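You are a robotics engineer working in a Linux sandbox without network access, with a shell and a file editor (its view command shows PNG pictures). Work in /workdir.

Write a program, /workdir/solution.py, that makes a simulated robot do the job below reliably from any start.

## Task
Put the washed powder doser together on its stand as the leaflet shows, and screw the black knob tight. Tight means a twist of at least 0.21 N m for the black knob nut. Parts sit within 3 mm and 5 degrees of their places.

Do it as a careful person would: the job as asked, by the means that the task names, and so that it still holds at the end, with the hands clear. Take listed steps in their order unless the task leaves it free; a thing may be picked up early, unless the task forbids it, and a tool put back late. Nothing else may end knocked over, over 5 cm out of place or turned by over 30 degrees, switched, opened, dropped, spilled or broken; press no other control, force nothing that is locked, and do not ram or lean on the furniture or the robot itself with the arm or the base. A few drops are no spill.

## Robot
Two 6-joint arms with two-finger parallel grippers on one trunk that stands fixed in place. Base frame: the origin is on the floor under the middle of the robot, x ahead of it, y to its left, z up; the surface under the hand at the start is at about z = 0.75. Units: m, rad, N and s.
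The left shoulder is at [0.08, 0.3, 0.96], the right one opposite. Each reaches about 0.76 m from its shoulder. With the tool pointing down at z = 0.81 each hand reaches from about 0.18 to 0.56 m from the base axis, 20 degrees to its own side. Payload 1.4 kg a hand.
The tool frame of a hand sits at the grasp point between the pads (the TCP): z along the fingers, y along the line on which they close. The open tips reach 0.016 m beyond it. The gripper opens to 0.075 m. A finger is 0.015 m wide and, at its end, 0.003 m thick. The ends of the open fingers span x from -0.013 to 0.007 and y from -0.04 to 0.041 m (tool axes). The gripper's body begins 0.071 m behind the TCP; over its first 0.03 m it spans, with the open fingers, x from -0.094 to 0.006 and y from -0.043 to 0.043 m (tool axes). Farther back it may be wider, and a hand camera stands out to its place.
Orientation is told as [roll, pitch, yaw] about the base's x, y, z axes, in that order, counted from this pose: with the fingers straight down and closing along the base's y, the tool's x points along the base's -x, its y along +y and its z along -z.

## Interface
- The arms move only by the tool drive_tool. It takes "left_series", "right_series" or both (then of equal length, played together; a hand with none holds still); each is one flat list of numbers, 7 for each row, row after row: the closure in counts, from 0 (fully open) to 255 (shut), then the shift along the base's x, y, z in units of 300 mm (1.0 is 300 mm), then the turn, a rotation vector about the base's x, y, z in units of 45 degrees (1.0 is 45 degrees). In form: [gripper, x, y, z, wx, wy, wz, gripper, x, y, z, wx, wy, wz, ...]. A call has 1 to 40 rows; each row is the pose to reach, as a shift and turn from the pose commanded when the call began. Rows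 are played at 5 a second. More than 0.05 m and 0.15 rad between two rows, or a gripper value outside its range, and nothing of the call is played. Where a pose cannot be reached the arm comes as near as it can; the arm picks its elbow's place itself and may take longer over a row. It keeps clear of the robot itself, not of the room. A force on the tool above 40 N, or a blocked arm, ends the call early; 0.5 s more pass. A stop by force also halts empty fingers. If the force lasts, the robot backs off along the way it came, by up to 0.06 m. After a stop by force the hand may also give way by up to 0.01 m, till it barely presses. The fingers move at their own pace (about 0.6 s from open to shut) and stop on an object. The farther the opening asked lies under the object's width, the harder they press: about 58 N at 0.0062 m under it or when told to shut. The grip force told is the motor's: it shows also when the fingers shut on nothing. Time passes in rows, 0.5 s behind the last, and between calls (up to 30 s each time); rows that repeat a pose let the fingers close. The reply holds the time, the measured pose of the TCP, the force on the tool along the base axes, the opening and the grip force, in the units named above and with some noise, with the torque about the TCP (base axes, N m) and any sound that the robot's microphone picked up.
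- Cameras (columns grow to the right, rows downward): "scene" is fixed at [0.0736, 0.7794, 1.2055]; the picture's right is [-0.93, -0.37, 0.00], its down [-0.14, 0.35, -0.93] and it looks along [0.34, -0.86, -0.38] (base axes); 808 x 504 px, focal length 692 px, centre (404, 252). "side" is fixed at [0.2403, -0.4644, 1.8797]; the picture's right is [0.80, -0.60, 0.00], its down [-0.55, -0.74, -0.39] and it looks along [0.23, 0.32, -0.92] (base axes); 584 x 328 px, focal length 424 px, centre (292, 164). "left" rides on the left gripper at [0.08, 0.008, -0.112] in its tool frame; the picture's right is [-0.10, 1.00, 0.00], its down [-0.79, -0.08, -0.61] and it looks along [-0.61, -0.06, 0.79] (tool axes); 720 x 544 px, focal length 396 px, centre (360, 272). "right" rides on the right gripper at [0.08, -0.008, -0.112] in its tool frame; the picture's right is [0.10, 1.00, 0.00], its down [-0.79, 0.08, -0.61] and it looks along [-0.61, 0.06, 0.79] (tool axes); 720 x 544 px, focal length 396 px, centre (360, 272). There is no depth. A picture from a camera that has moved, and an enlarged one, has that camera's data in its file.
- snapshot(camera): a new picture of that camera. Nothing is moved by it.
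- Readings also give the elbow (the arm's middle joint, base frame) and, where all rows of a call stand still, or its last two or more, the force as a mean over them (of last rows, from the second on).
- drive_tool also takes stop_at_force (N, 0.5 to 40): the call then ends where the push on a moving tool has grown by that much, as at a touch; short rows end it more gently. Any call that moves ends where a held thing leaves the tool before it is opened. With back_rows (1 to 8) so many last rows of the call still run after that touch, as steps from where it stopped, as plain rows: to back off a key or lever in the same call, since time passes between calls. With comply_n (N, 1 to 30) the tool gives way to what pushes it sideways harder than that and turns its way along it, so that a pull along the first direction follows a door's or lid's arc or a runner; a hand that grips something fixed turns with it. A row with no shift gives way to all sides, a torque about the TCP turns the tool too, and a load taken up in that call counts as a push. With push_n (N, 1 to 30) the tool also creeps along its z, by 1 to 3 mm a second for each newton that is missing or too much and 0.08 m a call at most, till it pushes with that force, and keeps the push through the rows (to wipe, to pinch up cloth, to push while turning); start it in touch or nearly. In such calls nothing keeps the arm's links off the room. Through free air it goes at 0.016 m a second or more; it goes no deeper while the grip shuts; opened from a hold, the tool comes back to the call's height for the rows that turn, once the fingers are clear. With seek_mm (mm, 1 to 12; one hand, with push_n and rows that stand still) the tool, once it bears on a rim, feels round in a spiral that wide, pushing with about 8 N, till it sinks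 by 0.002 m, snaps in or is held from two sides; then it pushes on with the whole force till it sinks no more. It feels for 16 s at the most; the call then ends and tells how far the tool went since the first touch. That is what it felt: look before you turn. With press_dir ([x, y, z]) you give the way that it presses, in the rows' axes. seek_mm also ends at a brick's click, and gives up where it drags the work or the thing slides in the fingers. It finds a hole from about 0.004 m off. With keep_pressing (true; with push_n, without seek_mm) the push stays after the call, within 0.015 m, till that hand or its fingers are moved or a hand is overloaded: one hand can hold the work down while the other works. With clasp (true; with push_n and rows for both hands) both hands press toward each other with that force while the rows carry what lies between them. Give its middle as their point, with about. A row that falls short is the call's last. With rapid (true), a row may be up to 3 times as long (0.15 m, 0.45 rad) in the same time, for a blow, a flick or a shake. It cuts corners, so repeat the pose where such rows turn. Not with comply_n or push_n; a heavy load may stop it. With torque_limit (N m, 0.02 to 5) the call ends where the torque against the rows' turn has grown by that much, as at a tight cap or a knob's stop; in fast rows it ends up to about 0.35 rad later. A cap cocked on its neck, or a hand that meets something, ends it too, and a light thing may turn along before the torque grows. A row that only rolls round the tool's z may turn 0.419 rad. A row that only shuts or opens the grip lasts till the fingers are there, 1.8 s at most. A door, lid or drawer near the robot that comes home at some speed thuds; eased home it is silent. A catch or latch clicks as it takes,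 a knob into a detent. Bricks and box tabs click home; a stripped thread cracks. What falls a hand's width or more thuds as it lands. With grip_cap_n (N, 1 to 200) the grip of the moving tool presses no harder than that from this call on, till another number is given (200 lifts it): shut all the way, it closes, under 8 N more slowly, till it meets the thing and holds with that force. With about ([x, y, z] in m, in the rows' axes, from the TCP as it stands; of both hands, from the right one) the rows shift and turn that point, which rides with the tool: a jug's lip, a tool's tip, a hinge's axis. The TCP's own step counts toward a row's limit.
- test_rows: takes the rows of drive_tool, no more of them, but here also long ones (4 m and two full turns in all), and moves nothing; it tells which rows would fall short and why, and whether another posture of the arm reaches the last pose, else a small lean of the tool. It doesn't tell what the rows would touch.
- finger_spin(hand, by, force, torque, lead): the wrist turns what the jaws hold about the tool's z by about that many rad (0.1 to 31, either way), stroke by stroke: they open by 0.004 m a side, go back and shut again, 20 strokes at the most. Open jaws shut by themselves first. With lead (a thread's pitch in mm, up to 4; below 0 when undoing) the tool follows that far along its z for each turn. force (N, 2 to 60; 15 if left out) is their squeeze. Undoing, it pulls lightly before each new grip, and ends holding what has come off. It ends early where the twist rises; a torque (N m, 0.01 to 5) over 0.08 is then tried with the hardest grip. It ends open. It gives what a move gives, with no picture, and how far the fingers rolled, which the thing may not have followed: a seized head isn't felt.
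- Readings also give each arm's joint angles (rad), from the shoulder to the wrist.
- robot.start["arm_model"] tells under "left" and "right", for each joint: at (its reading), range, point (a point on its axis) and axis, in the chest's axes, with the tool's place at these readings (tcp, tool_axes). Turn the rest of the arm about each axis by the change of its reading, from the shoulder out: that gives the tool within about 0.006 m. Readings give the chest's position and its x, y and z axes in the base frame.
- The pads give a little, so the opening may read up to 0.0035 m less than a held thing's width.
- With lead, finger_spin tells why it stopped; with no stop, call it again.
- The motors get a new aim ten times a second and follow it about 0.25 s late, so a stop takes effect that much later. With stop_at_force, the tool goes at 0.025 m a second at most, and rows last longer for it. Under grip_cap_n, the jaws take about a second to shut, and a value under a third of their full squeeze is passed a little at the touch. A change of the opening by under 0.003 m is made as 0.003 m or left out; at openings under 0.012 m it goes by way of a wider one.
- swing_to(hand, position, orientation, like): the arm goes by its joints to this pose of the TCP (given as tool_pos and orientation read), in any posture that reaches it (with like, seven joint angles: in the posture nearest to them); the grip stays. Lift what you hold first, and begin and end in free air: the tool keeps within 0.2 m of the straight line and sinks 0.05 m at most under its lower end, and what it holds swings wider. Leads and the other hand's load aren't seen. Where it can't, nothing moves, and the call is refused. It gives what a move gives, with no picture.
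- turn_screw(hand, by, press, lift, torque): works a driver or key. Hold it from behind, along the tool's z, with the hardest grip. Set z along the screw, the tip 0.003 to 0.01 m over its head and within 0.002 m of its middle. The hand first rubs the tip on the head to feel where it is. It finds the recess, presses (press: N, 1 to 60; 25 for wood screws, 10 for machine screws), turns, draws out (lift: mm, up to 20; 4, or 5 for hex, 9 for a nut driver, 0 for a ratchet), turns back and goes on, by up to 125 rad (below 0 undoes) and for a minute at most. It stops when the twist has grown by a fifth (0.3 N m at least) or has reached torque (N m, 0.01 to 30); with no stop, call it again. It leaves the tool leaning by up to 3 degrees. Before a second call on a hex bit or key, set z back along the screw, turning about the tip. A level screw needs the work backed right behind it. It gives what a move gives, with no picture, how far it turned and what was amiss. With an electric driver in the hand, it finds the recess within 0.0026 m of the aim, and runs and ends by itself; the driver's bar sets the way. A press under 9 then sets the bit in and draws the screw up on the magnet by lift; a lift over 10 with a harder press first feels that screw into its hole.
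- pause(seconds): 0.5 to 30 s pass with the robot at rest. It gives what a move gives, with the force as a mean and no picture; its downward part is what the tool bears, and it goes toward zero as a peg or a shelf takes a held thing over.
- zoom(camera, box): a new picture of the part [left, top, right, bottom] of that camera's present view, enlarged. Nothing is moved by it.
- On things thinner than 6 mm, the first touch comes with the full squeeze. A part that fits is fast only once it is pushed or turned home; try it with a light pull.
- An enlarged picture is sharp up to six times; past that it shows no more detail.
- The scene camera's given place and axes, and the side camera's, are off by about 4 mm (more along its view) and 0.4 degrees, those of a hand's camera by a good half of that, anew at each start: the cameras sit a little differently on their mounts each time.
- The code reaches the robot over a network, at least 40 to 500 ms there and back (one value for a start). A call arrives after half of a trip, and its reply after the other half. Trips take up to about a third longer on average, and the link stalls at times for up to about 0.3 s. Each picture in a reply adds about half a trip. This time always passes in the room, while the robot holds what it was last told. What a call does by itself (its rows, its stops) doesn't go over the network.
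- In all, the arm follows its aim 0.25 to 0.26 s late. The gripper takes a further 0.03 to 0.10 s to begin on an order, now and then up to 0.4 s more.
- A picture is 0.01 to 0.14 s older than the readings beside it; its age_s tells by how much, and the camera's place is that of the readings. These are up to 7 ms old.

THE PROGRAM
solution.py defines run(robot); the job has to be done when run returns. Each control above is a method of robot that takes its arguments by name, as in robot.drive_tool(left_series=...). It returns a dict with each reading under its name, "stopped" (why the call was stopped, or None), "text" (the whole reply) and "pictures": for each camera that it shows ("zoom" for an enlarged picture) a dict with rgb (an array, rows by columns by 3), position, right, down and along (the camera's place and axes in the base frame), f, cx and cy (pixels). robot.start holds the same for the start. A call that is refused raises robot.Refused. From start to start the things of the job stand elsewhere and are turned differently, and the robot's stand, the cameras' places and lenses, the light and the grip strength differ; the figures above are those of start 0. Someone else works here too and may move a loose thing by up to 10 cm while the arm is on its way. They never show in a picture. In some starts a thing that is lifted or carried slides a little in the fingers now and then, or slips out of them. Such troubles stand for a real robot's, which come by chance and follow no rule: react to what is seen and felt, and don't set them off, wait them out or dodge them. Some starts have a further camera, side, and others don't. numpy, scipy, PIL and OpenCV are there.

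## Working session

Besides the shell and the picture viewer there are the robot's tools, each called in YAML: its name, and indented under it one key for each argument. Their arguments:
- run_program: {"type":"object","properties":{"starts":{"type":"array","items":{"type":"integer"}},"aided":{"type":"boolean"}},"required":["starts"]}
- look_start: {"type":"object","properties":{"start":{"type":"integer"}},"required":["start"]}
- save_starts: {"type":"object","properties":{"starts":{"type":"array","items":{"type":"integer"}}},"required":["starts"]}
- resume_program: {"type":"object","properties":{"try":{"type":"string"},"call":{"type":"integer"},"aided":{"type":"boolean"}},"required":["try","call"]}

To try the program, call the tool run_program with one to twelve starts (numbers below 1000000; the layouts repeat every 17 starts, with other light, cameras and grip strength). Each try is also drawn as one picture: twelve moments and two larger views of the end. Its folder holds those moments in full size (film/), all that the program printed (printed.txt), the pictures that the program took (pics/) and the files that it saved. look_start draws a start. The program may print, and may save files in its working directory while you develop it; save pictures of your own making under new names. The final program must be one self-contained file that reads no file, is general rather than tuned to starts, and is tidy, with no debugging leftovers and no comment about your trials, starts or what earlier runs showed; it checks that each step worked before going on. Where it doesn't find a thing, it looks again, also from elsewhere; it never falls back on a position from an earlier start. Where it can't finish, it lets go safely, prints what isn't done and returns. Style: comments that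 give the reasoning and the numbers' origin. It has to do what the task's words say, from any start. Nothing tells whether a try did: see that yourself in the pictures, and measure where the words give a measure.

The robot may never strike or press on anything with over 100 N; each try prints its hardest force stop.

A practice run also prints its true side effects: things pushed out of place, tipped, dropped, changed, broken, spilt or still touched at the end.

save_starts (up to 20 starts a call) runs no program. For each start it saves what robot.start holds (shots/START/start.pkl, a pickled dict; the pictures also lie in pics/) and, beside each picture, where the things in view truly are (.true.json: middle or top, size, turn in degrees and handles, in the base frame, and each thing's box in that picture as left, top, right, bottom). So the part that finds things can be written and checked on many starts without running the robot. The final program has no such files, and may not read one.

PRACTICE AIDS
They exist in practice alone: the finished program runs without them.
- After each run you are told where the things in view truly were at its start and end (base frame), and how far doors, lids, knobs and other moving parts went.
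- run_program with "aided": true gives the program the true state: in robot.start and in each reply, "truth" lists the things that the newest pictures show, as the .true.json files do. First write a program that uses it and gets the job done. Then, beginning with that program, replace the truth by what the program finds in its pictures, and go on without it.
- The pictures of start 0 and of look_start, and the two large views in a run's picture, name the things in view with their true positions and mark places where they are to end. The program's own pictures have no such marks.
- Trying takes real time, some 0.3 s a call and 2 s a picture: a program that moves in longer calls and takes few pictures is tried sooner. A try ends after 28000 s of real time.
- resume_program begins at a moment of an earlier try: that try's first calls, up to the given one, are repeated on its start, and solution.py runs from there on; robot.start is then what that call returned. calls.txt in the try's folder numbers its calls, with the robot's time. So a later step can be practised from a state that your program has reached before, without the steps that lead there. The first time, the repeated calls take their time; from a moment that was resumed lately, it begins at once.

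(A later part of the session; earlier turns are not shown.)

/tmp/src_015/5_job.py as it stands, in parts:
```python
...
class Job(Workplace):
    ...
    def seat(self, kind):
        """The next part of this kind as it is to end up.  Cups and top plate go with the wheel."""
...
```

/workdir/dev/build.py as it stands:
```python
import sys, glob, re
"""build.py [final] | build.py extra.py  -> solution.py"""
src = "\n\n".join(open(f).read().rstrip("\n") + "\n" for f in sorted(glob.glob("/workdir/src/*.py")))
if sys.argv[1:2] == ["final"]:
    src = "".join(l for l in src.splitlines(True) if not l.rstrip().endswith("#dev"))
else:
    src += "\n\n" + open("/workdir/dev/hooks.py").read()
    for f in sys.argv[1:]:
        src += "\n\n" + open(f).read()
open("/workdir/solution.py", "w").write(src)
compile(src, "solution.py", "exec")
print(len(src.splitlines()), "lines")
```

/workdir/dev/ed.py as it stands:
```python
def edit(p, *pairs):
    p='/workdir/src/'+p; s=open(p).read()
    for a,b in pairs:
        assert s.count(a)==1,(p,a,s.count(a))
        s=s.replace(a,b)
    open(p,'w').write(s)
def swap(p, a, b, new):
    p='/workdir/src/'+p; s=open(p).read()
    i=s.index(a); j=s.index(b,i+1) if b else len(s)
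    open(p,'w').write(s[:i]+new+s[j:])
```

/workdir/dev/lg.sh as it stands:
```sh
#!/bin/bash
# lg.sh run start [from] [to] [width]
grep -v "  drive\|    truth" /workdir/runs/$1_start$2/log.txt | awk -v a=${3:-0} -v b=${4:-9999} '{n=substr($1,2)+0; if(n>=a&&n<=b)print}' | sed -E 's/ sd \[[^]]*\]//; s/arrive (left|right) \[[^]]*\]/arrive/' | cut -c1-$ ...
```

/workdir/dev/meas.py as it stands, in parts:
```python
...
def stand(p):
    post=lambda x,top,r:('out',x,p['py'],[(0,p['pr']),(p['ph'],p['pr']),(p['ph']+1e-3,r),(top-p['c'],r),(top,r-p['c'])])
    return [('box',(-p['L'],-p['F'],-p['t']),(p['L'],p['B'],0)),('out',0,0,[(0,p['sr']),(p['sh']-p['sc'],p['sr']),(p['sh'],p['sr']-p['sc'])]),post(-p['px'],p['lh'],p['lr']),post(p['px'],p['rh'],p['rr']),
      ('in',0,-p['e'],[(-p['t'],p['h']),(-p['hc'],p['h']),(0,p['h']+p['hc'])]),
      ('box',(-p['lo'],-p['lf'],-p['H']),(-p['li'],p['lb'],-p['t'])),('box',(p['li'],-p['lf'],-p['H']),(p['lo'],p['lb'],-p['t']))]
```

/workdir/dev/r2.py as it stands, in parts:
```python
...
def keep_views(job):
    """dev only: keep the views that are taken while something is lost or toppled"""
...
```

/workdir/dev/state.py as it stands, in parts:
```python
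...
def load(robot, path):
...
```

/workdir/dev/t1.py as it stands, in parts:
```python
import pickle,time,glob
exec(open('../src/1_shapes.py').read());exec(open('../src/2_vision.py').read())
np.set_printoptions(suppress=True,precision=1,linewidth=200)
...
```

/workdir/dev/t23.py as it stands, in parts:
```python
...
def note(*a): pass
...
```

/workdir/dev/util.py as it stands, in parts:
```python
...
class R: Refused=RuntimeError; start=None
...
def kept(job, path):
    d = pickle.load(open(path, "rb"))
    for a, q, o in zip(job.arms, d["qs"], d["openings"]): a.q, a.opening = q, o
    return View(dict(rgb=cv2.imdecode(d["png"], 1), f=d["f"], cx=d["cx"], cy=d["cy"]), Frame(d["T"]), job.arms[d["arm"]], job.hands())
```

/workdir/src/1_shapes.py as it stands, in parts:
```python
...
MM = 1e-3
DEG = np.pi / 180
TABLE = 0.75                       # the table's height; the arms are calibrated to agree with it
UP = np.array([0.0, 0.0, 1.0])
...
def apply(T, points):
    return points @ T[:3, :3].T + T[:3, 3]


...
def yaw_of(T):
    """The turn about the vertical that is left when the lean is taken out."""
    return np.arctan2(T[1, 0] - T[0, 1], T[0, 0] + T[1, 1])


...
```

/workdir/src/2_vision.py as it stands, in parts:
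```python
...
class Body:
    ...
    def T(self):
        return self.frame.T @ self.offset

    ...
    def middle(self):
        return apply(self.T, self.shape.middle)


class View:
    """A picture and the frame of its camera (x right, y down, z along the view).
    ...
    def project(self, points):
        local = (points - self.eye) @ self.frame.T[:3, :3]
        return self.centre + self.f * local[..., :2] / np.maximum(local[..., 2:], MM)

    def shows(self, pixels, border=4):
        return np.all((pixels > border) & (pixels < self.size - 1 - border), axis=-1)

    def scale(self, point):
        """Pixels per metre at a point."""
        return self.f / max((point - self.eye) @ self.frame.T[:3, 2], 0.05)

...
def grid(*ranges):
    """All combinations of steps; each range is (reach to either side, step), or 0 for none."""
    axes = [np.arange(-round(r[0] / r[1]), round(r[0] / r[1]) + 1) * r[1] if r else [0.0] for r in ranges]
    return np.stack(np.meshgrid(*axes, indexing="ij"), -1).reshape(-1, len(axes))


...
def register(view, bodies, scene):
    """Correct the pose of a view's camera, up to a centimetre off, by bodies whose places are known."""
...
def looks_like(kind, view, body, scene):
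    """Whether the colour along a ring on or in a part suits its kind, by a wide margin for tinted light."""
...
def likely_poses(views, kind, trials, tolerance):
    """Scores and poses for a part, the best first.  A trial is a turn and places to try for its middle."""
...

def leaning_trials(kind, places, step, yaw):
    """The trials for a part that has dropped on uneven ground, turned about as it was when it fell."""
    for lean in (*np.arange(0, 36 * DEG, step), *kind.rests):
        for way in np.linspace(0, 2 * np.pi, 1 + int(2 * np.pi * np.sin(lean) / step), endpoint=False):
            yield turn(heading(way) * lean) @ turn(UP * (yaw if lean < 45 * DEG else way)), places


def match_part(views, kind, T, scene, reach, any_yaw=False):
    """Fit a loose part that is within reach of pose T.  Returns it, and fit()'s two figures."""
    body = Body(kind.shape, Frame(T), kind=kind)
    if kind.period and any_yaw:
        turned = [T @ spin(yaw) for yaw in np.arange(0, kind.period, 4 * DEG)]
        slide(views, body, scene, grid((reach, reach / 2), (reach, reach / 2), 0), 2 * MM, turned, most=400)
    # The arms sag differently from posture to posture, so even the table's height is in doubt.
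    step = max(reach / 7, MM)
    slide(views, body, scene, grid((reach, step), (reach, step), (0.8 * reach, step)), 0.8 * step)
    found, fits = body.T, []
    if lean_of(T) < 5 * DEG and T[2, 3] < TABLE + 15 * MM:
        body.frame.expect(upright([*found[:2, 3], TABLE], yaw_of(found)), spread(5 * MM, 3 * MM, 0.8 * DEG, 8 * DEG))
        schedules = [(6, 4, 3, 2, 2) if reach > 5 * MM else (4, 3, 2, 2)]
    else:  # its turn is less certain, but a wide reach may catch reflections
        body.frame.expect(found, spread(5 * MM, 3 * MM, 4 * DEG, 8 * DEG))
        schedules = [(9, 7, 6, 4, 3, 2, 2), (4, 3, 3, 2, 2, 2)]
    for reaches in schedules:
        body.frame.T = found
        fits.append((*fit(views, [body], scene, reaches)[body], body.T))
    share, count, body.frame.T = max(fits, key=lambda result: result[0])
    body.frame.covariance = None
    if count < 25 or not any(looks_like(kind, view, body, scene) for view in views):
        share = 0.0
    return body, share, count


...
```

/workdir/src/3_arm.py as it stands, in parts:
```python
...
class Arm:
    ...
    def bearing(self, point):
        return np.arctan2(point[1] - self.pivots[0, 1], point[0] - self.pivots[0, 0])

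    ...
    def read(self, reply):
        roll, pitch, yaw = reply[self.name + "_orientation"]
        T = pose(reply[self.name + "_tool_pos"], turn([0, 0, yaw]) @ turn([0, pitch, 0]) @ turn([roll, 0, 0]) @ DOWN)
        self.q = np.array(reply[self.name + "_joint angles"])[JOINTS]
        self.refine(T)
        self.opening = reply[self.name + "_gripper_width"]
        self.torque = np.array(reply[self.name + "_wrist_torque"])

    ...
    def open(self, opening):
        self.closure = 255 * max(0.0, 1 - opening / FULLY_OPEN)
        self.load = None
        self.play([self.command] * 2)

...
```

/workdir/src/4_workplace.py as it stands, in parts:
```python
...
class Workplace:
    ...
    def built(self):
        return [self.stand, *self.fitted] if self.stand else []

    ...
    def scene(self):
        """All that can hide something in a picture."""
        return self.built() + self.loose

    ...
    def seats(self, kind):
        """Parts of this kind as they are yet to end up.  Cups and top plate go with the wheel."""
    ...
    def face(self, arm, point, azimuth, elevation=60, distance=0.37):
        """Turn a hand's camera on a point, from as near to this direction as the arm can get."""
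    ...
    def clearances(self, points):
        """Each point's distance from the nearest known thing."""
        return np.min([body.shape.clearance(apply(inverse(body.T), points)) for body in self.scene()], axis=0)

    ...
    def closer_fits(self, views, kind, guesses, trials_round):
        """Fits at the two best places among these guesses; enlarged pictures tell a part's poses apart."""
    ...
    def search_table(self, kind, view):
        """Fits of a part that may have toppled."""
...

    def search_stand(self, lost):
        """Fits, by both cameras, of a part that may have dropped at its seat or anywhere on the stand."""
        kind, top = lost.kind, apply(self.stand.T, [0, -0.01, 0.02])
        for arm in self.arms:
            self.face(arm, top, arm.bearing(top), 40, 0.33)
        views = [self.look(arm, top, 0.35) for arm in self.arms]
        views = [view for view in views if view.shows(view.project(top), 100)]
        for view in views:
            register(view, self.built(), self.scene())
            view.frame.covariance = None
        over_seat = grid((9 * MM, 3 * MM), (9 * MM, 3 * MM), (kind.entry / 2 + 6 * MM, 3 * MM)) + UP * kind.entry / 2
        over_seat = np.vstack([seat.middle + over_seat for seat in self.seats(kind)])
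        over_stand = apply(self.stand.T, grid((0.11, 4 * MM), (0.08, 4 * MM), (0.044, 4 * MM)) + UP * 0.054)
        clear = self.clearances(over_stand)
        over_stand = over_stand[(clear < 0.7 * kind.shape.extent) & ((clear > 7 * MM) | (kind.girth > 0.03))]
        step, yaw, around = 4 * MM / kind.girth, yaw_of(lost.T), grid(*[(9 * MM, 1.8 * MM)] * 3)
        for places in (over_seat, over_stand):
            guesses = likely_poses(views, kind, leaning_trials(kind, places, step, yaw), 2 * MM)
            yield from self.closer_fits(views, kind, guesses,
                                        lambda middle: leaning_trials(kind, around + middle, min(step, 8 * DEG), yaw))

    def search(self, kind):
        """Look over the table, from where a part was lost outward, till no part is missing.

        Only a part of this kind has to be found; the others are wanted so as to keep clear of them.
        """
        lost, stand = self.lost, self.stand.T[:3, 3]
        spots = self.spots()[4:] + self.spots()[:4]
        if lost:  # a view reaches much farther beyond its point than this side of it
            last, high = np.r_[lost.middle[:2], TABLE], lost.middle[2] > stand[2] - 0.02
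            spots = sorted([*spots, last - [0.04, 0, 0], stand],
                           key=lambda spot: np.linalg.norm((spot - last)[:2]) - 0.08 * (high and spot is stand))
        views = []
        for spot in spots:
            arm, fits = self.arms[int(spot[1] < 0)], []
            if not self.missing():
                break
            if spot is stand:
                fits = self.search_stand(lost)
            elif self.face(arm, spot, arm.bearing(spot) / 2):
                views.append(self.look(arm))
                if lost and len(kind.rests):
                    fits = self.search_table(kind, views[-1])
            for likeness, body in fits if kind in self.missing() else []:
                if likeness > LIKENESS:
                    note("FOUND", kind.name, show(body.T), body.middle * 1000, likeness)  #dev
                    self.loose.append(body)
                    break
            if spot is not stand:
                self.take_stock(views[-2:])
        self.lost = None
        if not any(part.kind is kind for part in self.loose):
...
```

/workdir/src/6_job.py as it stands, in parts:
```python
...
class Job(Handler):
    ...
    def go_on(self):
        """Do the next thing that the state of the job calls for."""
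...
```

View /tmp/a.jpg

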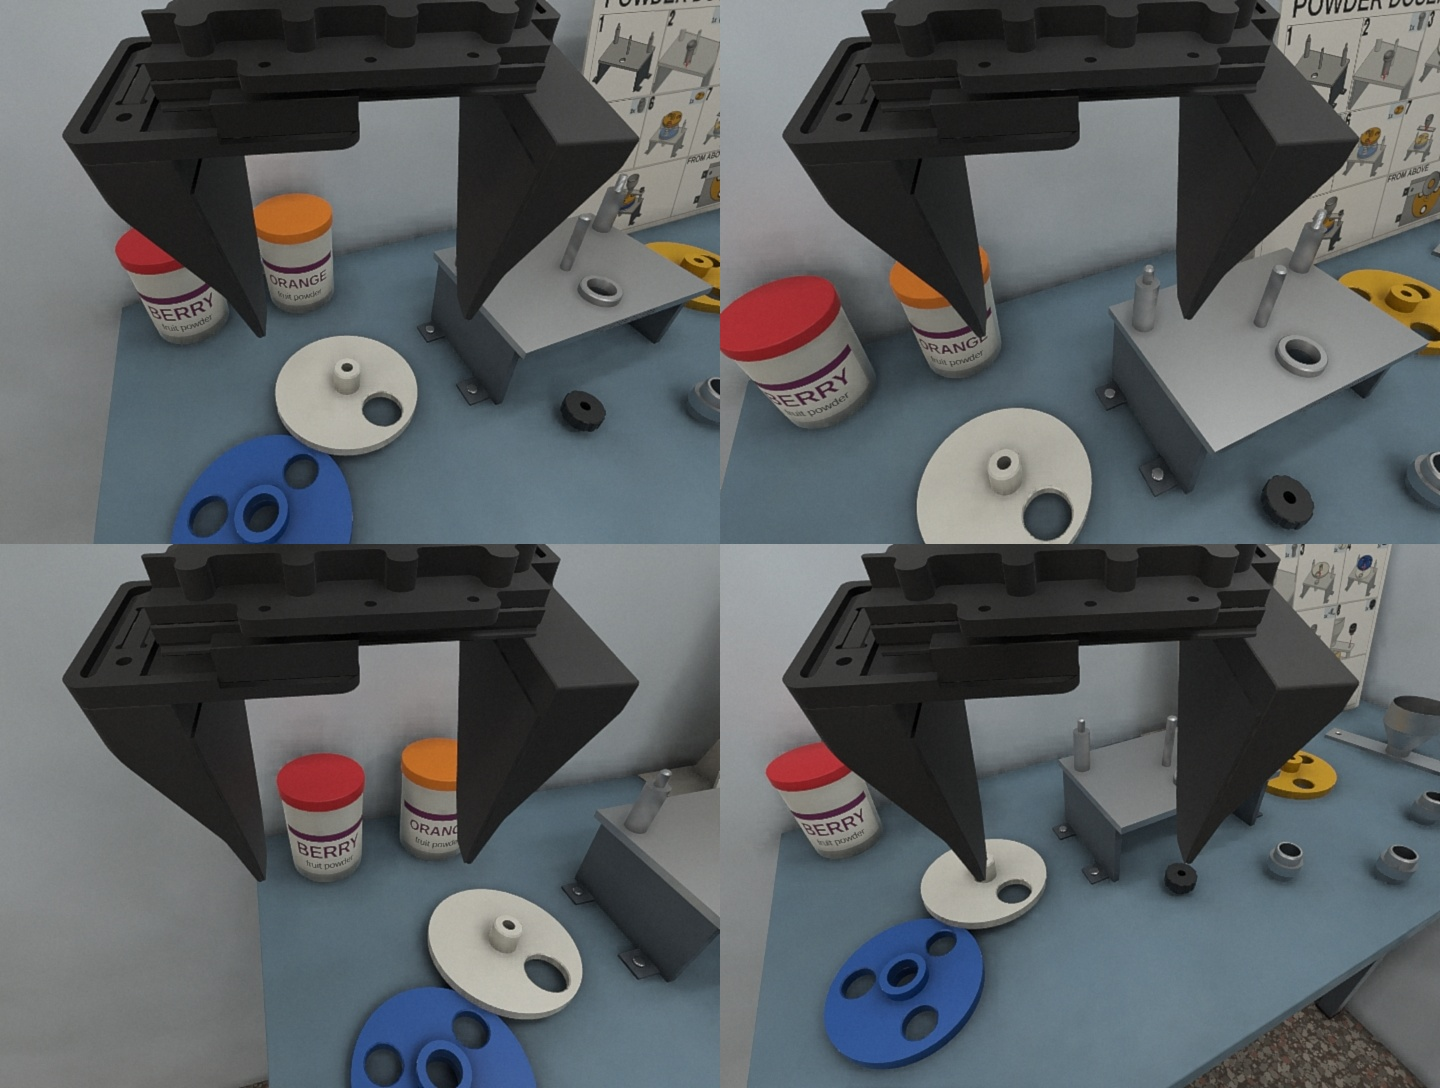

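```bash
cd /workdir; cp -r src dev/src_026; cat dev/ed.py; cat > /tmp/e.py <<'E'
exec(open('dev/ed.py').read())
swap('4_workplace.py', '    def search_stand(self, lost):', '    def search(self, kind):', '''    def near_things(self, kind, places):
        """Those places for a part's middle at which it could rest on or against a known thing."""
        clear = self.clearances(places)
        return places[(clear < 0.75 * kind.shape.extent) & ((clear > 7 * MM) | (kind.girth > 0.03))]

    def search_propped(self, lost, views, places, steepest):
        """Fits of a part that may lean any way, with its middle at one of these places."""
        kind, yaw, around = lost.kind, yaw_of(lost.T), grid(*[(9 * MM, 1.8 * MM)] * 3)
        step = max(4 * MM / kind.girth, steepest / 12)
        guesses = likely_poses(views, kind, leaning_trials(kind, places, step, steepest, yaw), 2 * MM)
        return self.closer_fits(views, kind, guesses,
                                lambda middle: leaning_trials(kind, around + middle, min(step, 8 * DEG), steepest, yaw))

    def search_heap(self, lost, view):
        """Fits of a part that may have dropped on its neighbours, or slid down the side of the stand."""
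        places = grid((0.14, 4 * MM), (0.14, 4 * MM), (0.024, 12 * MM)) + [*lost.middle[:2], TABLE + 0.042]
        places = self.near_things(lost.kind, places[view.shows(view.project(places))])
        return self.search_propped(lost, [view], places, 72 * DEG)

    def search_stand(self, lost):
        """Fits, by both cameras, of a part that may have dropped at its seat or anywhere on the stand."""
        kind, top = lost.kind, apply(self.stand.T, [0, -0.01, 0.02])
        for arm in self.arms:
            self.face(arm, top, arm.bearing(top), 40, 0.33)
        views = [self.look(arm, top, 0.35) for arm in self.arms]
        views = [view for view in views if view.shows(view.project(top), 100)]
        for view in views:
            register(view, self.built(), self.scene())
            view.frame.covariance = None
        over_seat = grid((9 * MM, 3 * MM), (9 * MM, 3 * MM), (kind.entry / 2 + 6 * MM, 3 * MM)) + UP * kind.entry / 2
        over_seat = np.vstack([seat.middle + over_seat for seat in self.seats(kind)])
        over_stand = apply(self.stand.T, grid((0.11, 4 * MM), (0.08, 4 * MM), (0.044, 4 * MM)) + UP * 0.054)
        for places in (over_seat, self.near_things(kind, over_stand)):
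            yield from self.search_propped(lost, views, places, 36 * DEG)

''')
edit('4_workplace.py',
('''        lost, stand = self.lost, self.stand.T[:3, 3]
        spots = self.spots()[4:] + self.spots()[:4]
        if lost:  # a view reaches much farther beyond its point than this side of it
            last, high = np.r_[lost.middle[:2], TABLE], lost.middle[2] > stand[2] - 0.02
            spots = sorted([*spots, last - [0.04, 0, 0], stand],
                           key=lambda spot: np.linalg.norm((spot - last)[:2]) - 0.08 * (high and spot is stand))
        views = []
''','''        lost, stand, heap = self.lost, self.stand.T[:3, 3], None
        spots = self.spots()[4:] + self.spots()[:4]
        if lost:  # a view reaches much farther beyond its point than this side of it
            last, high = np.r_[lost.middle[:2], TABLE], lost.middle[2] > stand[2] - 0.02
            spots = sorted([*spots, last - [0.04, 0, 0], stand],
                           key=lambda spot: np.linalg.norm((spot - last)[:2]) - 0.08 * (high and spot is stand))
            heap = last - [0.02, 0, 0]
            spots.insert(5, heap)  # among other things a chance match is likelier, so the bare table comes first
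        views = []
'''),
('''                if lost and len(kind.rests):
                    fits = self.search_table(kind, views[-1])
''','''                if spot is heap:
                    fits = self.search_heap(lost, views[-1])
                elif lost and len(kind.rests):
                    fits = self.search_table(kind, views[-1])
'''))
edit('2_vision.py',
('def leaning_trials(kind, places, step, yaw):','def leaning_trials(kind, places, step, steepest, yaw):'),
('np.arange(0, 36 * DEG, step), *kind.rests','np.arange(0, steepest, step), *kind.rests'))
E
python3 /tmp/e.py; cd dev; cat > t28.py <<'E'
exec(open('off.py').read()); exec(open('state.py').read()); exec(open('util.py').read())
os.chdir('/tmp')
d='/workdir/runs/026_start52/'
ims=[]
for n in (76,80,82):
    job=load(R(),d+'state_lost73.pkl')
    v=kept(job,d+'view_%03d.pkl'%n)
    def look(arm,at,width):
        k=720/v.scale(at)/width; c=v.project(at)
        M=np.array([[k,0,359.5-k*c[0]],[0,k,271.5-k*c[1]]]); cc=M@[*v.centre,1]
        return View(dict(rgb=cv2.warpAffine(v.rgb,M,(720,544),flags=cv2.INTER_CUBIC),f=v.f*k,cx=cc[0]+.5,cy=cc[1]+.5),v.frame,arm,v.hands)
    job.look=look; t=time.time()
    for k,f in enumerate(job.search_heap(job.lost,v)):
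        print(f[0],time.time()-t)
        ims.append(cv2.resize(cv2.imread('/tmp/ov_073_adopt.jpg'),None,fx=.5,fy=.5))
cv2.imwrite('/tmp/a.jpg',np.hstack([np.vstack(ims[k:k+2]) for k in (0,2,4)]))
E
python3 t28.py
```

```text
def edit(p, *pairs):
    p='/workdir/src/'+p; s=open(p).read()
    for a,b in pairs:
        assert s.count(a)==1,(p,a,s.count(a))
        s=s.replace(a,b)
    open(p,'w').write(s)
def swap(p, a, b, new):
    p='/workdir/src/'+p; s=open(p).read()
    i=s.index(a); j=s.index(b,i+1) if b else len(s)
    open(p,'w').write(s[:i]+new+s[j:])
[73 7s] candidate [556.4 265.7 768.0] 0.68
[73 11s] best_fit white wear plate 0.71 [553.3 265.8 772.0] [552.0 266.6 757.1] yaw -45.5 lean 5.9 (np.float64(0.8346503867359261), np.float64(501.95203529410105)) [70.9 70.7 70.5 43.5 70.8 70.7 70.5 70.5 70.7 70.6]
0.7088328467475044 10.440030813217163
[73 11s] candidate [700.4 229.7 816.0] 0.43
[73 13s] best_fit white wear plate 0.14 [715.0 243.9 809.1] [706.1 239.7 797.7] yaw -64.1 lean 40.6 (np.float64(0.2276554974613589), np.float64(140.75107835059276)) [13.8 10.4  0.0  0.0  0.0  8.7  0.0  0.0 13.6  0.0]
0.1377061917943862 13.158842086791992
[73 21s] candidate [556.4 269.7 768.0] 0.65
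[73 24s] best_fit white wear plate 0.72 [554.2 269.2 772.5] [552.9 270.1 757.5] yaw -45.1 lean 5.8 (np.float64(0.8420875483212725), np.float64(500.99043015429436)) [71.8 47.6 71.8 39.3 71.8 71.9 71.8 40.5 71.8 71.8]
0.719022850541703 10.740045309066772
[73 24s] candidate [616.4 129.7 816.0] 0.41
[73 27s] best_fit white wear plate 0.50 [613.1 119.2 810.5] [610.7 128.5 799.0] yaw -158.0 lean 39.7 (np.float64(0.5913762060367982), np.float64(121.69592619615561)) [30.2  0.0 16.3  9.8 50.0 10.3  0.0  0.0  0.0 31.9]
0.5004737888841324 13.229946613311768
[73 34s] candidate [556.4 269.7 768.0] 0.55
[73 38s] best_fit white wear plate 0.58 [552.9 266.8 772.6] [551.6 267.6 757.6] yaw -46.5 lean 5.9 (np.float64(0.7817938967767918), np.float64(387.7071619032211)) [47.8 25.7 24.7 47.8 47.1 57.9 49.7 58.1 48.0 48.0]
0.5807303986334883 11.683878898620605
[73 39s] candidate [448.4 333.7 768.0] 0.47
[73 41s] best_fit white wear plate 0.00 [454.4 339.4 757.7] [454.4 342.2 742.9] yaw 45.7 lean 10.8 (np.float64(0.46314963781501745), np.float64(233.28881676297368)) [0.0 0.0 0.0 0.0 0.0 0.0 0.0 0.0 0.0 0.0]
0.0 14.244691133499146
```

View /tmp/a.jpg

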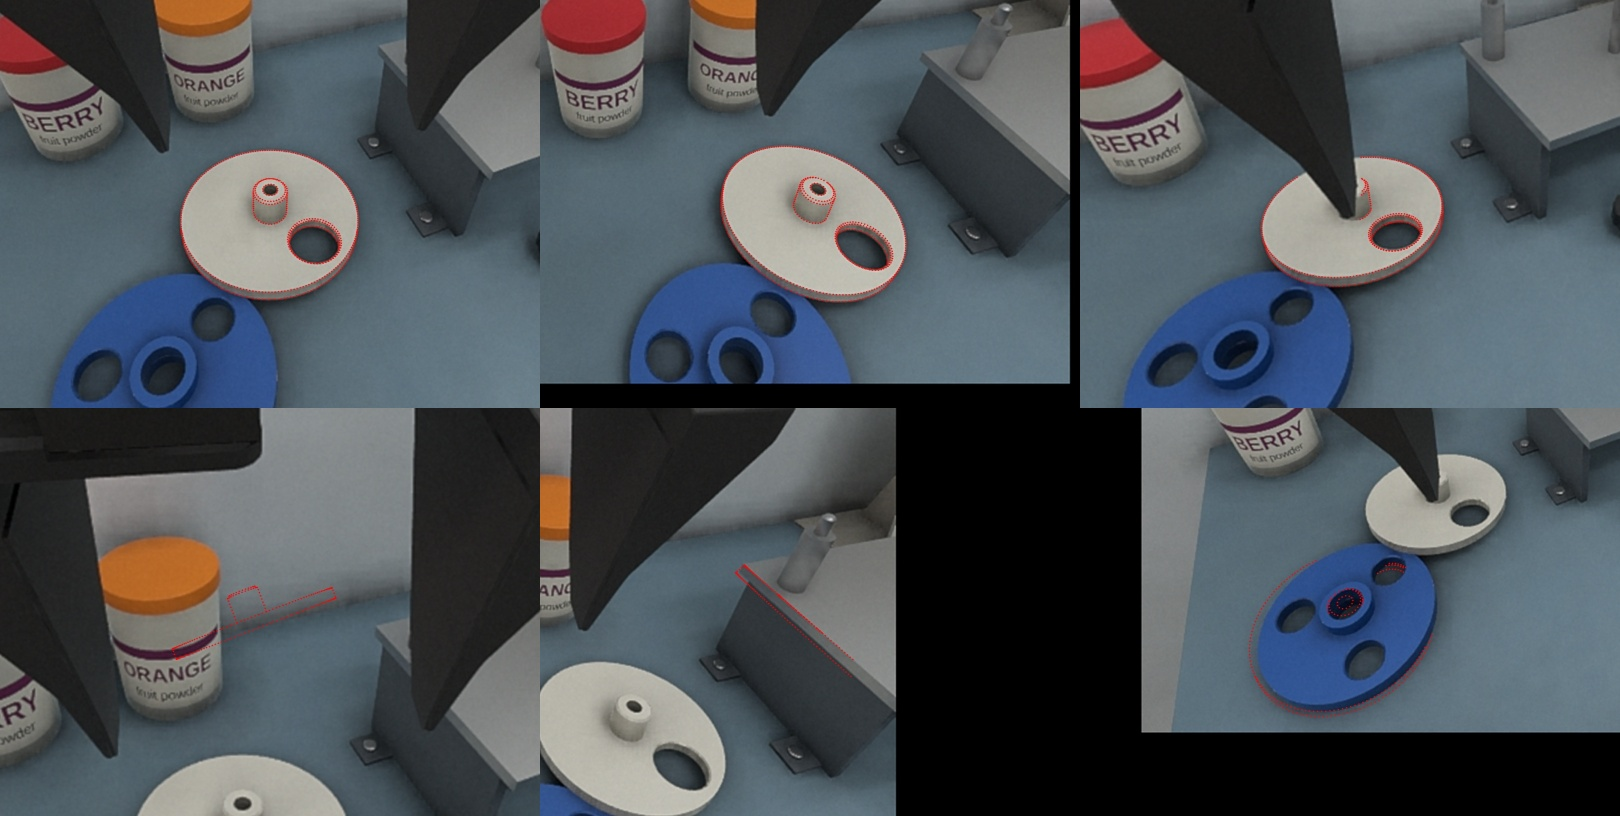

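```bash
cd /workdir; cat > /tmp/e.py <<'E'
exec(open('dev/ed.py').read())
edit('2_vision.py',
('''    if count < 25 or not any(looks_like(kind, view, body, scene) for view in views):
        share = 0.0
''','''    if not len(kind.rests):  # a plate seen edge-on would match any straight edge
        views = [view for view in views if (view.eye - body.middle) @ body.T[:3, 2] > 0.06]
    if count < 25 or not any(looks_like(kind, view, body, scene) for view in views):
        share = 0.0
'''))
E
python3 /tmp/e.py; cat > dev/r11.py <<'E'
import traceback
def run(robot):
    global TRUTH
    TRUTH = True
    job = load(robot, "/workdir/runs/026_start52/state_lost73.pkl")
    keep_views(job)
    try:
        n = len(job.fitted)
        for _ in range(5):
            if len(job.fitted) > n + 1: break
            try: job.go_on()
            except Trouble as t: note("TROUBLE", t)
    except Exception:
        note(traceback.format_exc()); print(traceback.format_exc()[-300:])
E
python3 dev/build.py dev/state.py dev/r2.py dev/r11.py; grep -v "    truth" runs/026_start49/log.txt | tail -60 | cut -c1-230
```

```text
2273 lines
[392 1116s]   drive right 14 t=786 [ 588.5 -183.0  906.4] w=46.3 g=0 lead [ -4.3  17.2 -13.9  20.1 -13.6 -10.6] F [-1.6  0.7  0.1] Mz -0.02  
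[393 1118s]   drive right 3 t=788 [ 588.8 -183.0  906.0] w=30.8 g=26 lead [-3.5 10.8 -4.6  9.8 -9.1 -1.3] F [-0.8 -0.6 -0.4] Mz 0.04  
[394 1125s]   drive right 14 t=792 [ 579.6 -168.1  905.1] w=30.6 g=28 lead [  5.5  15.7 -12.6  22.4  22.7  15.3] F [-0.2 -0.4 -0.1] Mz 0.06  
[395 1126s]   drive right 2 t=793 [ 579.4 -168.7  904.7] w=45.5 g=0 lead [  4.8  15.0 -10.8  17.7  16.9  11.8] F [-2.2 -1.7 -0.2] Mz 0.09  
[396 1129s]   drive right 14 t=797 [ 588.0 -183.2  905.9] w=45.5 g=0 lead [ -4.6  15.5  -8.6   9.5 -16.4  -5.7] F [-4.1  1.4 -0.5] Mz 0.02  
[397 1130s] measure black knob nut [86.0 40.0 52.0] yaw -88.6 lean 0.2 sd [0.1 0.2 0.1 6.5 4.9 0.1] moved [  -0.0    0.0    0.0   -0.5    3.1 1570.8] [(0.63, 202), (0.93, 236), (0.0, 0), (0.84, 101), (0.7, 120), (0.0, 0), (0.83, 3
[397 1130s] LEFT 0.81 0.83
[398 1133s]   drive right 3 t=799 [ 589.2 -182.8  906.4] w=31.0 g=26 lead [ -4.3   7.5   5.5   1.3 -10.8  -0.6] F [-0.1  0.1  0.9] Mz 0.01  
[399 1138s]   drive right 14 t=802 [ 579.8 -168.1  905.2] w=31.0 g=26 lead [  5.2  15.9 -12.2  22.4  19.2  12.8] F [ 0.1 -0.7 -0.1] Mz 0.07  
[400 1140s]   drive right 2 t=803 [ 579.7 -168.5  905.1] w=46.1 g=0 lead [  3.4  14.9 -12.7  23.9  11.2  13.2] F [-1.8 -0.5  0.2] Mz 0.07  
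[401 1142s]   drive right 14 t=807 [ 588.3 -183.2  906.9] w=46.1 g=0 lead [ -3.9  16.6  -7.4   8.5 -13.5  -3.2] F [-0.5  0.6  0.6] Mz -0.03  
[402 1143s] measure black knob nut [85.9 40.1 51.9] yaw -88.6 lean 0.2 sd [0.1 0.2 0.1 6.5 4.6 0.1] moved [   0.1    0.1    0.2   -0.1    4.0 1570.8] [(0.71, 195), (0.92, 236), (0.0, 0), (0.85, 101), (0.7, 120), (0.0, 0), (0.94, 3
[402 1143s] LEFT 0.53 0.73
[403 1146s]   drive right 3 t=809 [ 588.7 -183.1  905.7] w=31.1 g=26 lead [-3.3  9.9 -1.5  5.4 -9.2  0.1] F [ 1.9 -0.5  1.7] Mz 0.00  
[404 1151s]   drive right 14 t=812 [ 579.4 -168.1  904.4] w=31.1 g=26 lead [  5.5  16.2 -10.4  15.6  20.8  12.9] F [-0.3 -0.1 -0.4] Mz 0.05  
[405 1152s]   drive right 2 t=814 [ 579.4 -168.3  904.3] w=46.3 g=0 lead [  5.2  15.8 -11.1  17.5  18.5  12.1] F [-1.5 -0.5 -0.1] Mz 0.04  
[406 1154s]   drive right 14 t=817 [ 588.2 -182.5  905.2] w=46.3 g=0 lead [ -5.2  13.1  -4.1   5.6 -14.2  -3.8] F [-2.2  1.0  0.0] Mz 0.00  
[407 1155s] measure black knob nut [86.0 40.0 51.2] yaw -88.6 lean 0.5 sd [0.1 0.2 0.1 6.4 4.7 0.1] moved [   0.0    0.0   -0.4   -0.7    9.3 1570.8] [(0.72, 166), (0.91, 247), (0.0, 0), (0.9, 101), (0.53, 121), (0.0, 0), (0.74, 3
[407 1155s] LEFT 0.43 0.03
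[408 1157s]   drive right 3 t=819 [ 589.0 -182.6  905.3] w=30.8 g=55 lead [ -4.3   8.7   2.0   3.4 -10.1   0.1] F [-0.4 -0.7  1.5] Mz -0.02  
[409 1159s]   drive right 3 t=820 [ 587.4 -180.8  906.0] w=30.8 g=55 lead [  1.3 -23.0  24.3 -19.6  19.0  12.6] F [4.8 0.9 0.4] Mz 0.07  
[410 1161s]   drive right 3 t=821 [ 585.9 -179.6  905.7] w=30.8 g=55 lead [ -0.3 -19.0  14.1  -4.3  15.1   0.3] F [3.6 0.2 0.2] Mz -0.01  
[411 1163s]   drive right 3 t=822 [ 584.8 -179.2  905.8] w=30.8 g=55 lead [  1.4 -21.2  17.5  -7.6  20.4   3.2] F [ 4.0 -0.6  1.4] Mz 0.02  
[412 1165s]   drive right 3 t=824 [ 583.6 -178.2  905.6] w=30.8 g=55 lead [  1.2 -20.3  14.1  -2.5  19.8   0.4] F [ 3.5 -0.3  1.1] Mz -0.01  
[413 1167s]   drive right 3 t=825 [ 582.8 -177.8  905.4] w=30.8 g=55 lead [  1.0 -18.9   7.5   8.7  13.8  -5.2] F [3.4 0.3 0.8] Mz 0.02  
[414 1169s]   drive right 3 t=826 [ 582.5 -177.0  905.3] w=30.8 g=55 lead [  3.1 -22.4  14.4   1.1  21.0   1.6] F [4.1 0.1 0.7] Mz 0.05  
[415 1171s]   drive right 3 t=827 [ 582.0 -175.8  905.3] w=30.8 g=55 lead [  3.8 -23.7  18.6  -4.8  23.4   4.1] F [ 1.3 -0.2  0.9] Mz 0.00  
[416 1172s]   drive right 3 t=828 [ 581.2 -174.7  905.6] w=30.8 g=55 lead [  1.9 -20.7  12.9   1.8  15.5   1.7] F [ 2.1  1.5 -0.3] Mz 0.01  
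[417 1174s]   drive right 3 t=829 [ 580.8 -173.8  905.6] w=30.8 g=55 lead [  3.8 -21.2  10.9   6.5  20.2   5.1] F [ 4.1 -0.1  0.9] Mz 0.02  
[418 1176s]   drive right 3 t=831 [ 580.2 -172.7  905.4] w=30.8 g=54 lead [  3.1 -20.0  16.4  11.8  17.4   6.2] F [ 1.6 -0.5 -0.6] Mz 0.05  
[419 1178s]   drive right 3 t=832 [ 579.8 -171.4  905.7] w=30.8 g=55 lead [  3.5 -19.5  16.7  13.5  18.2   6.0] F [ 8.6  1.8 -3.2] Mz 0.04  
[420 1180s]   drive right 3 t=833 [ 579.7 -170.6  904.4] w=30.8 g=55 lead [ 6.4 13.5 -7.4 16.8 25.8 10.8] F [ 1.6 -1.2 -1.3] Mz 0.07  
[421 1182s]   drive right 3 t=834 [ 579.6 -169.1  904.1] w=30.8 g=55 lead [  4.1  13.3 -10.9  24.0  19.7  11.1] F [-0.5 -1.2 -1.1] Mz 0.13  
[422 1184s]   drive right 3 t=835 [ 580.0 -168.2  904.2] w=30.8 g=55 lead [  5.0  13.9 -14.9  32.3  20.8  16.3] F [-0.3 -1.9 -0.6] Mz 0.18  
[423 1186s]   drive right 3 t=836 [ 579.9 -168.2  904.3] w=30.8 g=54 lead [  7.7  16.2 -11.9  22.1  30.6  21.0] F [ 0.2 -1.1 -0.7] Mz 0.09  
[424 1187s]   drive right 2 t=838 [ 579.4 -168.3  902.7] w=45.7 g=0 lead [  3.0  11.3 -11.0  22.3  13.3  13.3] F [-1.5 -0.7  0.1] Mz 0.04  
[425 1190s]   drive right 14 t=841 [ 588.6 -183.7  905.8] w=45.7 g=0 lead [ -3.6  10.5   4.6  -5.6 -14.0   3.1] F [-1.5  0.0 -0.9] Mz 0.00  
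[426 1191s] measure black knob nut [86.0 40.0 51.0] yaw -88.6 lean 0.5 sd [0.1 0.2 0.1 6.4 4.6 0.1] moved [   0.0    0.0   -0.2   -1.1    9.0 1570.8] [(0.72, 164), (0.95, 270), (0.0, 0), (0.88, 101), (0.63, 121), (0.0, 0), (0.75, 
[426 1191s] LEFT 0 -0.20
[427 1193s]   drive right 3 t=843 [ 588.8 -183.7  906.0] w=30.2 g=55 lead [ -3.2   9.1   7.0  -6.2 -12.1   1.0] F [-2.3  1.0 -0.1] Mz -0.05  
[428 1196s]   drive right 3 t=844 [ 587.6 -180.5  906.3] w=30.2 g=55 lead [  1.2 -20.3  20.0 -15.4  20.4  15.6] F [ 1.9 -0.9  0.3] Mz 0.19  
[429 1199s]   drive right 3 t=845 [ 586.8 -180.4  905.9] w=30.1 g=55 lead [  0.8 -17.4   8.2   2.9  24.3   8.2] F [1.6 0.0 1.2] Mz 0.21  
[430 1201s]   drive right 3 t=846 [ 586.0 -180.3  906.4] w=30.1 g=55 lead [  3.3 -20.1  16.3  -9.7  28.4  19.3] F [ 3.9 -0.7  0.4] Mz 0.23  
[431 1204s]   drive right 3 t=848 [ 585.5 -179.9  906.2] w=30.1 g=55 lead [  4.2 -22.7  18.3  -8.9  33.6  22.0] F [ 3.4 -0.5  0.7] Mz 0.29  
[432 1206s]   drive right 3 t=849 [ 584.9 -179.6  905.8] w=30.1 g=55 lead [  4.4 -23.1  17.0  -6.1  33.6  22.5] F [ 3.5 -0.2  1.4] Mz 0.22  
[433 1209s]   drive right 3 t=850 [ 584.4 -179.4  906.0] w=30.2 g=55 lead [  5.9 -24.6  19.2  -7.4  39.6  28.3] F [ 3.1 -0.8  0.0] Mz 0.30  
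[434 1211s]   drive right 3 t=851 [ 583.8 -179.6  906.1] w=30.2 g=56 lead [  6.6 -21.8  12.9   1.4  37.1  26.0] F [ 2.0 -0.7 -0.5] Mz 0.38  
[435 1214s]   drive right 3 t=852 [ 583.4 -179.1  906.1] w=30.2 g=55 lead [  7.1 -23.6  18.3  -7.0  41.3  35.8] F [ 2.4 -0.3 -0.1] Mz 0.30  
[436 1217s]   drive right 3 t=853 [ 582.4 -179.3  906.1] w=30.4 g=55 lead [  9.0 -22.1  15.0  -4.3  44.2  37.6] F [ 2.1 -0.7  0.3] Mz 0.37  
[437 1219s]   drive right 3 t=855 [ 581.6 -179.5  905.9] w=30.6 g=55 lead [  9.5 -20.7  16.9 -13.3  41.4  38.6] F [ 1.2 -1.4 -0.7] Mz 0.36  
[438 1222s]   drive right 3 t=856 [ 580.4 -179.5  906.0] w=30.8 g=55 lead [  9.9 -16.7  11.9 -11.7  39.1  37.5] F [ 0.1 -1.5 -0.4] Mz 0.36  
[439 1224s]   drive right 3 t=857 [ 579.4 -179.3  905.8] w=30.8 g=55 lead [ 11.1 -15.3   6.8  -5.4  41.2  35.5] F [-1.8 -2.3 -0.1] Mz 0.25  
[440 1226s]   drive right 3 t=858 [ 578.1 -179.1  905.8] w=30.2 g=55 lead [ 12.4 -13.0   9.0 -16.4  42.1  29.3] F [-2.4 -1.9  0.9] Mz 0.21  
[441 1228s]   drive right 3 t=859 [ 577.0 -178.5  905.6] w=29.9 g=55 lead [ 10.8  -9.7   8.4 -23.3  34.8  20.0] F [-1.8 -1.3  0.8] Mz 0.20  
[442 1230s]   drive right 3 t=861 [ 576.3 -178.0  904.7] w=29.9 g=55 lead [ 16.4  -1.3   7.5 -18.7  54.4  23.3] F [-6.3 -4.2  3.2] Mz 0.31  
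[442 1230s] TIGHT [ 0.0  6.0  1.5  2.0  0.0  2.0 -6.0 -3.0 -6.0 -3.0  0.0 -5.0 -4.0 -3.0  0.0 -1.0  2.0  8.0 13.0  4.0 14.0 16.0 18.0 24.0 17.0 25.0 33.0 25.0 32.0 31.0 31.0 20.0 16.0 15.0 26.0] 0.05
[443 1232s]   drive right 2 t=862 [ 575.9 -178.4  905.0] w=29.9 g=55 lead [ 2.4 -3.9  7.7 -7.3  5.5  8.2] F [-2.9 -0.4  0.7] Mz -0.04  
[444 1233s]   drive right 2 t=863 [ 576.1 -179.2  905.0] w=45.7 g=0 lead [ 3.8 -3.8  7.5 -7.1  4.9  7.9] F [ 1.1 -0.8 -0.4] Mz 0.03  
[445 1235s]   drive right 12 t=866 [ 548.9 -196.0  945.6] w=45.7 g=0 lead [ -3.0 -18.5  12.7  12.0  -6.2  -7.7] F [ 1.4  1.1 -0.8] Mz -0.02  
[446 1238s]   drive right 17 t=870 [ 329.3 -379.7 1020.4] w=45.7 g=0 lead [ -1.7  -9.8 -12.4  13.1  13.6   5.6] F [ 0.8  0.1 -0.9] Mz 0.03  
```

resume_program:
  try: "026_start52"
  call: 73
  aided: true

```text
start 52: the program ran to its end; ended at 472 s after 109 calls; force stops 0; side effects: none; picture: runs/027_start52/film.png
truly, at the start (base frame, m): outlet spout middle [0.398, 0.182, 0.772], turned -79.0 degrees; white wear plate middle [0.569, 0.26, 0.765], turned -42.0 degrees; blue cup wheel middle [0.463, 0.328, 0.762], turned -70.0 degrees; measuring cup middle [0.497, -0.049, 0.768], turned -50.0 degrees; measuring cup middle [0.464, -0.157, 0.768], turned -103.0 degrees; measuring cup middle [0.532, -0.273, 0.768], turned -97.0 degrees; yellow top plate middle [0.666, -0.176, 0.764], turned -97.0 degrees; powder hopper middle [0.668, -0.37, 0.791], turned 27.0 degrees; black knob nut middle [0.505, 0.065, 0.761], turned 130.0 degrees; berry powder tub middle [0.68, 0.42, 0.806], turned -80.0 degrees; orange powder tub middle [0.709, 0.299, 0.806], turned -92.0 degrees; leaflet middle [0.834, -0.232, 0.899], turned -77.0 degrees
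truly, at the end (base frame, m): outlet spout middle [0.572, 0.035, 0.821], turned -110.0 degrees; white wear plate middle [0.561, 0.26, 0.771], turned -47.0 degrees; blue cup wheel middle [0.46, 0.33, 0.762], turned -71.0 degrees; measuring cup middle [0.497, -0.049, 0.768], turned -50.0 degrees; measuring cup middle [0.464, -0.157, 0.768], turned -103.0 degrees; measuring cup middle [0.532, -0.273, 0.768], turned -97.0 degrees; yellow top plate middle [0.666, -0.176, 0.764], turned -97.0 degrees; powder hopper middle [0.668, -0.37, 0.791], turned 27.0 degrees; black knob nut middle [0.505, 0.065, 0.761], turned 130.0 degrees; orange powder tub middle [0.709, 0.299, 0.806], turned -92.0 degrees; berry powder tub middle [0.68, 0.42, 0.806], turned -80.0 degrees; leaflet middle [0.834, -0.232, 0.899], turned -77.0 degrees
```

```bash
cd /workdir; sh dev/lg.sh 027 52 50 400 220 | head -60
```

```text
[73 139s] CHECKPOINT lost73 call 73
[88 169s] candidate [616.5  41.2 899.7] 0.56
[89 173s] best_fit white wear plate 0.00 [628.9  41.0 896.6] [620.5  39.8 884.3] yaw 75.9 lean 34.7 (np.float64(0.36506847811497606), np.float64(217.3597942288243)) [0.0 0.0 0.0 0.0 0.0 0.0 0.0 0.0 0.0 0.0]
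[89 188s] candidate [678.3  64.0 857.0] 0.68
[90 205s] best_fit white wear plate 0.00 [688.3  74.9 854.9] [680.0  72.2 842.7] yaw 14.2 lean 35.9 (np.float64(0.37336525989717384), np.float64(229.8961482272739)) [0.0 0.0 0.0 0.0 0.0 0.0 0.0 0.0 0.0 0.0]
[90 205s] candidate [636.4 148.2 853.0] 0.42
[91 212s] best_fit white wear plate 0.00 [638.5 145.5 851.4] [632.6 139.8 838.8] yaw 59.5 lean 33.2 (np.float64(0.28653883941937547), np.float64(147.5337702690244)) [0.0 0.0 0.0 0.0 0.0 0.0 0.0 0.0 0.0 0.0]
[93 224s] candidate [556.4 265.7 768.0] 0.65
[94 232s] best_fit white wear plate 0.76 [553.9 267.0 771.5] [552.6 267.9 756.6] yaw -45.8 lean 6.0 (np.float64(0.8807246180030356), np.float64(508.76002933063603)) [75.8 43.4 75.7 75.8 75.6 75.7 75.8 75.8 75.8 75.8]
[94 232s] FOUND white wear plate [552.6 267.9 756.6] yaw -45.8 lean 6.0 [553.9 267.0 771.5] 0.76
[94 235s] PLAN white wear plate 0.74 left [12.0 11.5 28.0] tilt 45.00 from [552.6 267.9 756.6] yaw -45.8 lean 6.0 to [607.5  50.2 835.0] yaw -75.8 lean 0.0
[97 245s] recheck white wear plate [552.9 268.0 757.1] yaw -45.6 lean 5.8 was [552.6 267.9 756.6] yaw -45.8 lean 6.0 0.88 427.48
[98 247s] arrive [ 0.0 -1.1  0.8 -1.5  0.1 -6.8]
[99 248s] recheck white wear plate [552.9 268.9 756.6] yaw -45.6 lean 5.7 was [552.9 268.0 757.1] yaw -45.6 lean 5.8 0.84 555.90
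[101 253s] recheck white wear plate [552.9 268.8 756.8] yaw -45.5 lean 5.7 was [552.9 268.9 756.6] yaw -45.6 lean 5.7 0.00 498.59
[102 255s] TROUBLE the white wear plate is no longer where it was seen
[102 255s] CHECKPOINT lost102 call 102
[115 285s] candidate [554.2 268.1 768.0] 0.65
[116 294s] best_fit white wear plate 0.76 [553.7 266.9 771.7] [552.4 267.8 756.8] yaw -45.8 lean 6.0 (np.float64(0.8632803853795777), np.float64(505.7720833601302)) [47.0 48.0 76.2 76.4 76.2 76.3 76.4 76.3 76.2 76.1]
[116 294s] FOUND white wear plate [552.4 267.8 756.8] yaw -45.8 lean 6.0 [553.7 266.9 771.7] 0.76
[116 297s] PLAN white wear plate 1.04 left [12.0 11.5 28.0] tilt 45.00 from [552.4 267.8 756.8] yaw -45.8 lean 6.0 to [607.5  50.2 835.0] yaw -75.8 lean 0.0
[119 306s] recheck white wear plate [552.5 266.5 756.8] yaw -45.6 lean 5.9 was [552.4 267.8 756.8] yaw -45.8 lean 6.0 0.88 425.16
[120 308s] arrive [ 0.3 -1.3  0.3  1.0 -2.5 -0.8]
[121 309s] recheck white wear plate [552.9 268.7 756.6] yaw -45.4 lean 5.8 was [552.5 266.5 756.8] yaw -45.6 lean 5.9 0.84 564.72
[123 311s] recheck white wear plate [553.1 268.7 756.8] yaw -45.4 lean 5.8 was [552.9 268.7 756.6] yaw -45.4 lean 5.8 0.00 510.35
[124 314s] TROUBLE the white wear plate is no longer where it was seen
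[124 314s] CHECKPOINT lost124 call 124
[137 341s] candidate [554.1 267.9 768.0] 0.67
[138 350s] best_fit white wear plate 0.76 [553.7 266.9 771.4] [552.3 267.8 756.5] yaw -45.8 lean 6.0 (np.float64(0.8808718370102994), np.float64(506.7666276174824)) [47.6 47.1 41.0 75.4 75.6 75.5 75.5 75.6 75.4 75.5]
[138 350s] FOUND white wear plate [552.3 267.8 756.5] yaw -45.8 lean 6.0 [553.7 266.9 771.4] 0.76
[138 353s] PLAN white wear plate 1.27 left [12.0 11.5 28.0] tilt 45.00 from [552.3 267.8 756.5] yaw -45.8 lean 6.0 to [607.5  50.2 835.0] yaw -75.8 lean 0.0
[141 361s] recheck white wear plate [553.0 268.8 756.4] yaw -45.9 lean 5.7 was [552.3 267.8 756.5] yaw -45.8 lean 6.0 0.94 402.25
[142 363s] arrive [ 0.2 -0.1 -1.5  0.5  1.8  5.9]
[143 364s] recheck white wear plate [553.1 266.7 756.6] yaw -45.9 lean 5.7 was [553.0 268.8 756.4] yaw -45.9 lean 5.7 0.84 544.68
[145 367s] recheck white wear plate [552.9 266.5 756.6] yaw -46.0 lean 5.7 was [553.1 266.7 756.6] yaw -45.9 lean 5.7 0.00 484.35
[146 369s] TROUBLE the white wear plate is no longer where it was seen
[146 369s] CHECKPOINT lost146 call 146
[159 398s] candidate [554.4 265.9 768.0] 0.69
[160 408s] best_fit white wear plate 0.76 [553.8 266.6 771.7] [552.4 267.5 756.8] yaw -45.8 lean 6.0 (np.float64(0.890025703758258), np.float64(505.903185114824)) [46.7 49.1 75.8 76.0 41.1 75.9 76.0 76.0 76.0 76.0]
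[160 408s] FOUND white wear plate [552.4 267.5 756.8] yaw -45.8 lean 6.0 [553.8 266.6 771.7] 0.76
[160 411s] PLAN white wear plate 1.35 left [12.0 11.5 28.0] tilt 60.00 from [552.4 267.5 756.8] yaw -45.8 lean 6.0 to [607.5  50.2 835.0] yaw -75.8 lean 0.0
[163 425s] recheck white wear plate [552.6 266.8 756.8] yaw -45.5 lean 5.7 was [552.4 267.5 756.8] yaw -45.8 lean 6.0 0.00 371.15
[164 429s] TROUBLE the white wear plate is no longer where it was seen
[164 429s] CHECKPOINT lost164 call 164
[177 467s] candidate [549.8 266.6 780.0] 0.69
[178 479s] best_fit white wear plate 0.75 [553.7 266.8 771.8] [552.4 267.7 756.9] yaw -45.9 lean 6.0 (np.float64(0.8910737766590564), np.float64(505.76922822309746)) [45.1 45.2 74.9 75.1 75.2 74.9 75.0 74.9 75.0 75.0]
[178 479s] FOUND white wear plate [552.4 267.7 756.9] yaw -45.9 lean 6.0 [553.7 266.8 771.8] 0.75
[178 482s] PLAN white wear plate 1.72 left [12.0 11.5 28.0] tilt 55.00 from [552.4 267.7 756.9] yaw -45.9 lean 6.0 to [607.5  50.2 835.0] yaw -75.8 lean 0.0
[181 496s] recheck white wear plate [552.5 266.2 756.5] yaw -45.5 lean 5.8 was [552.4 267.7 756.9] yaw -45.9 lean 6.0 0.00 387.65
[182 499s] TROUBLE the white wear plate is no longer where it was seen
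```

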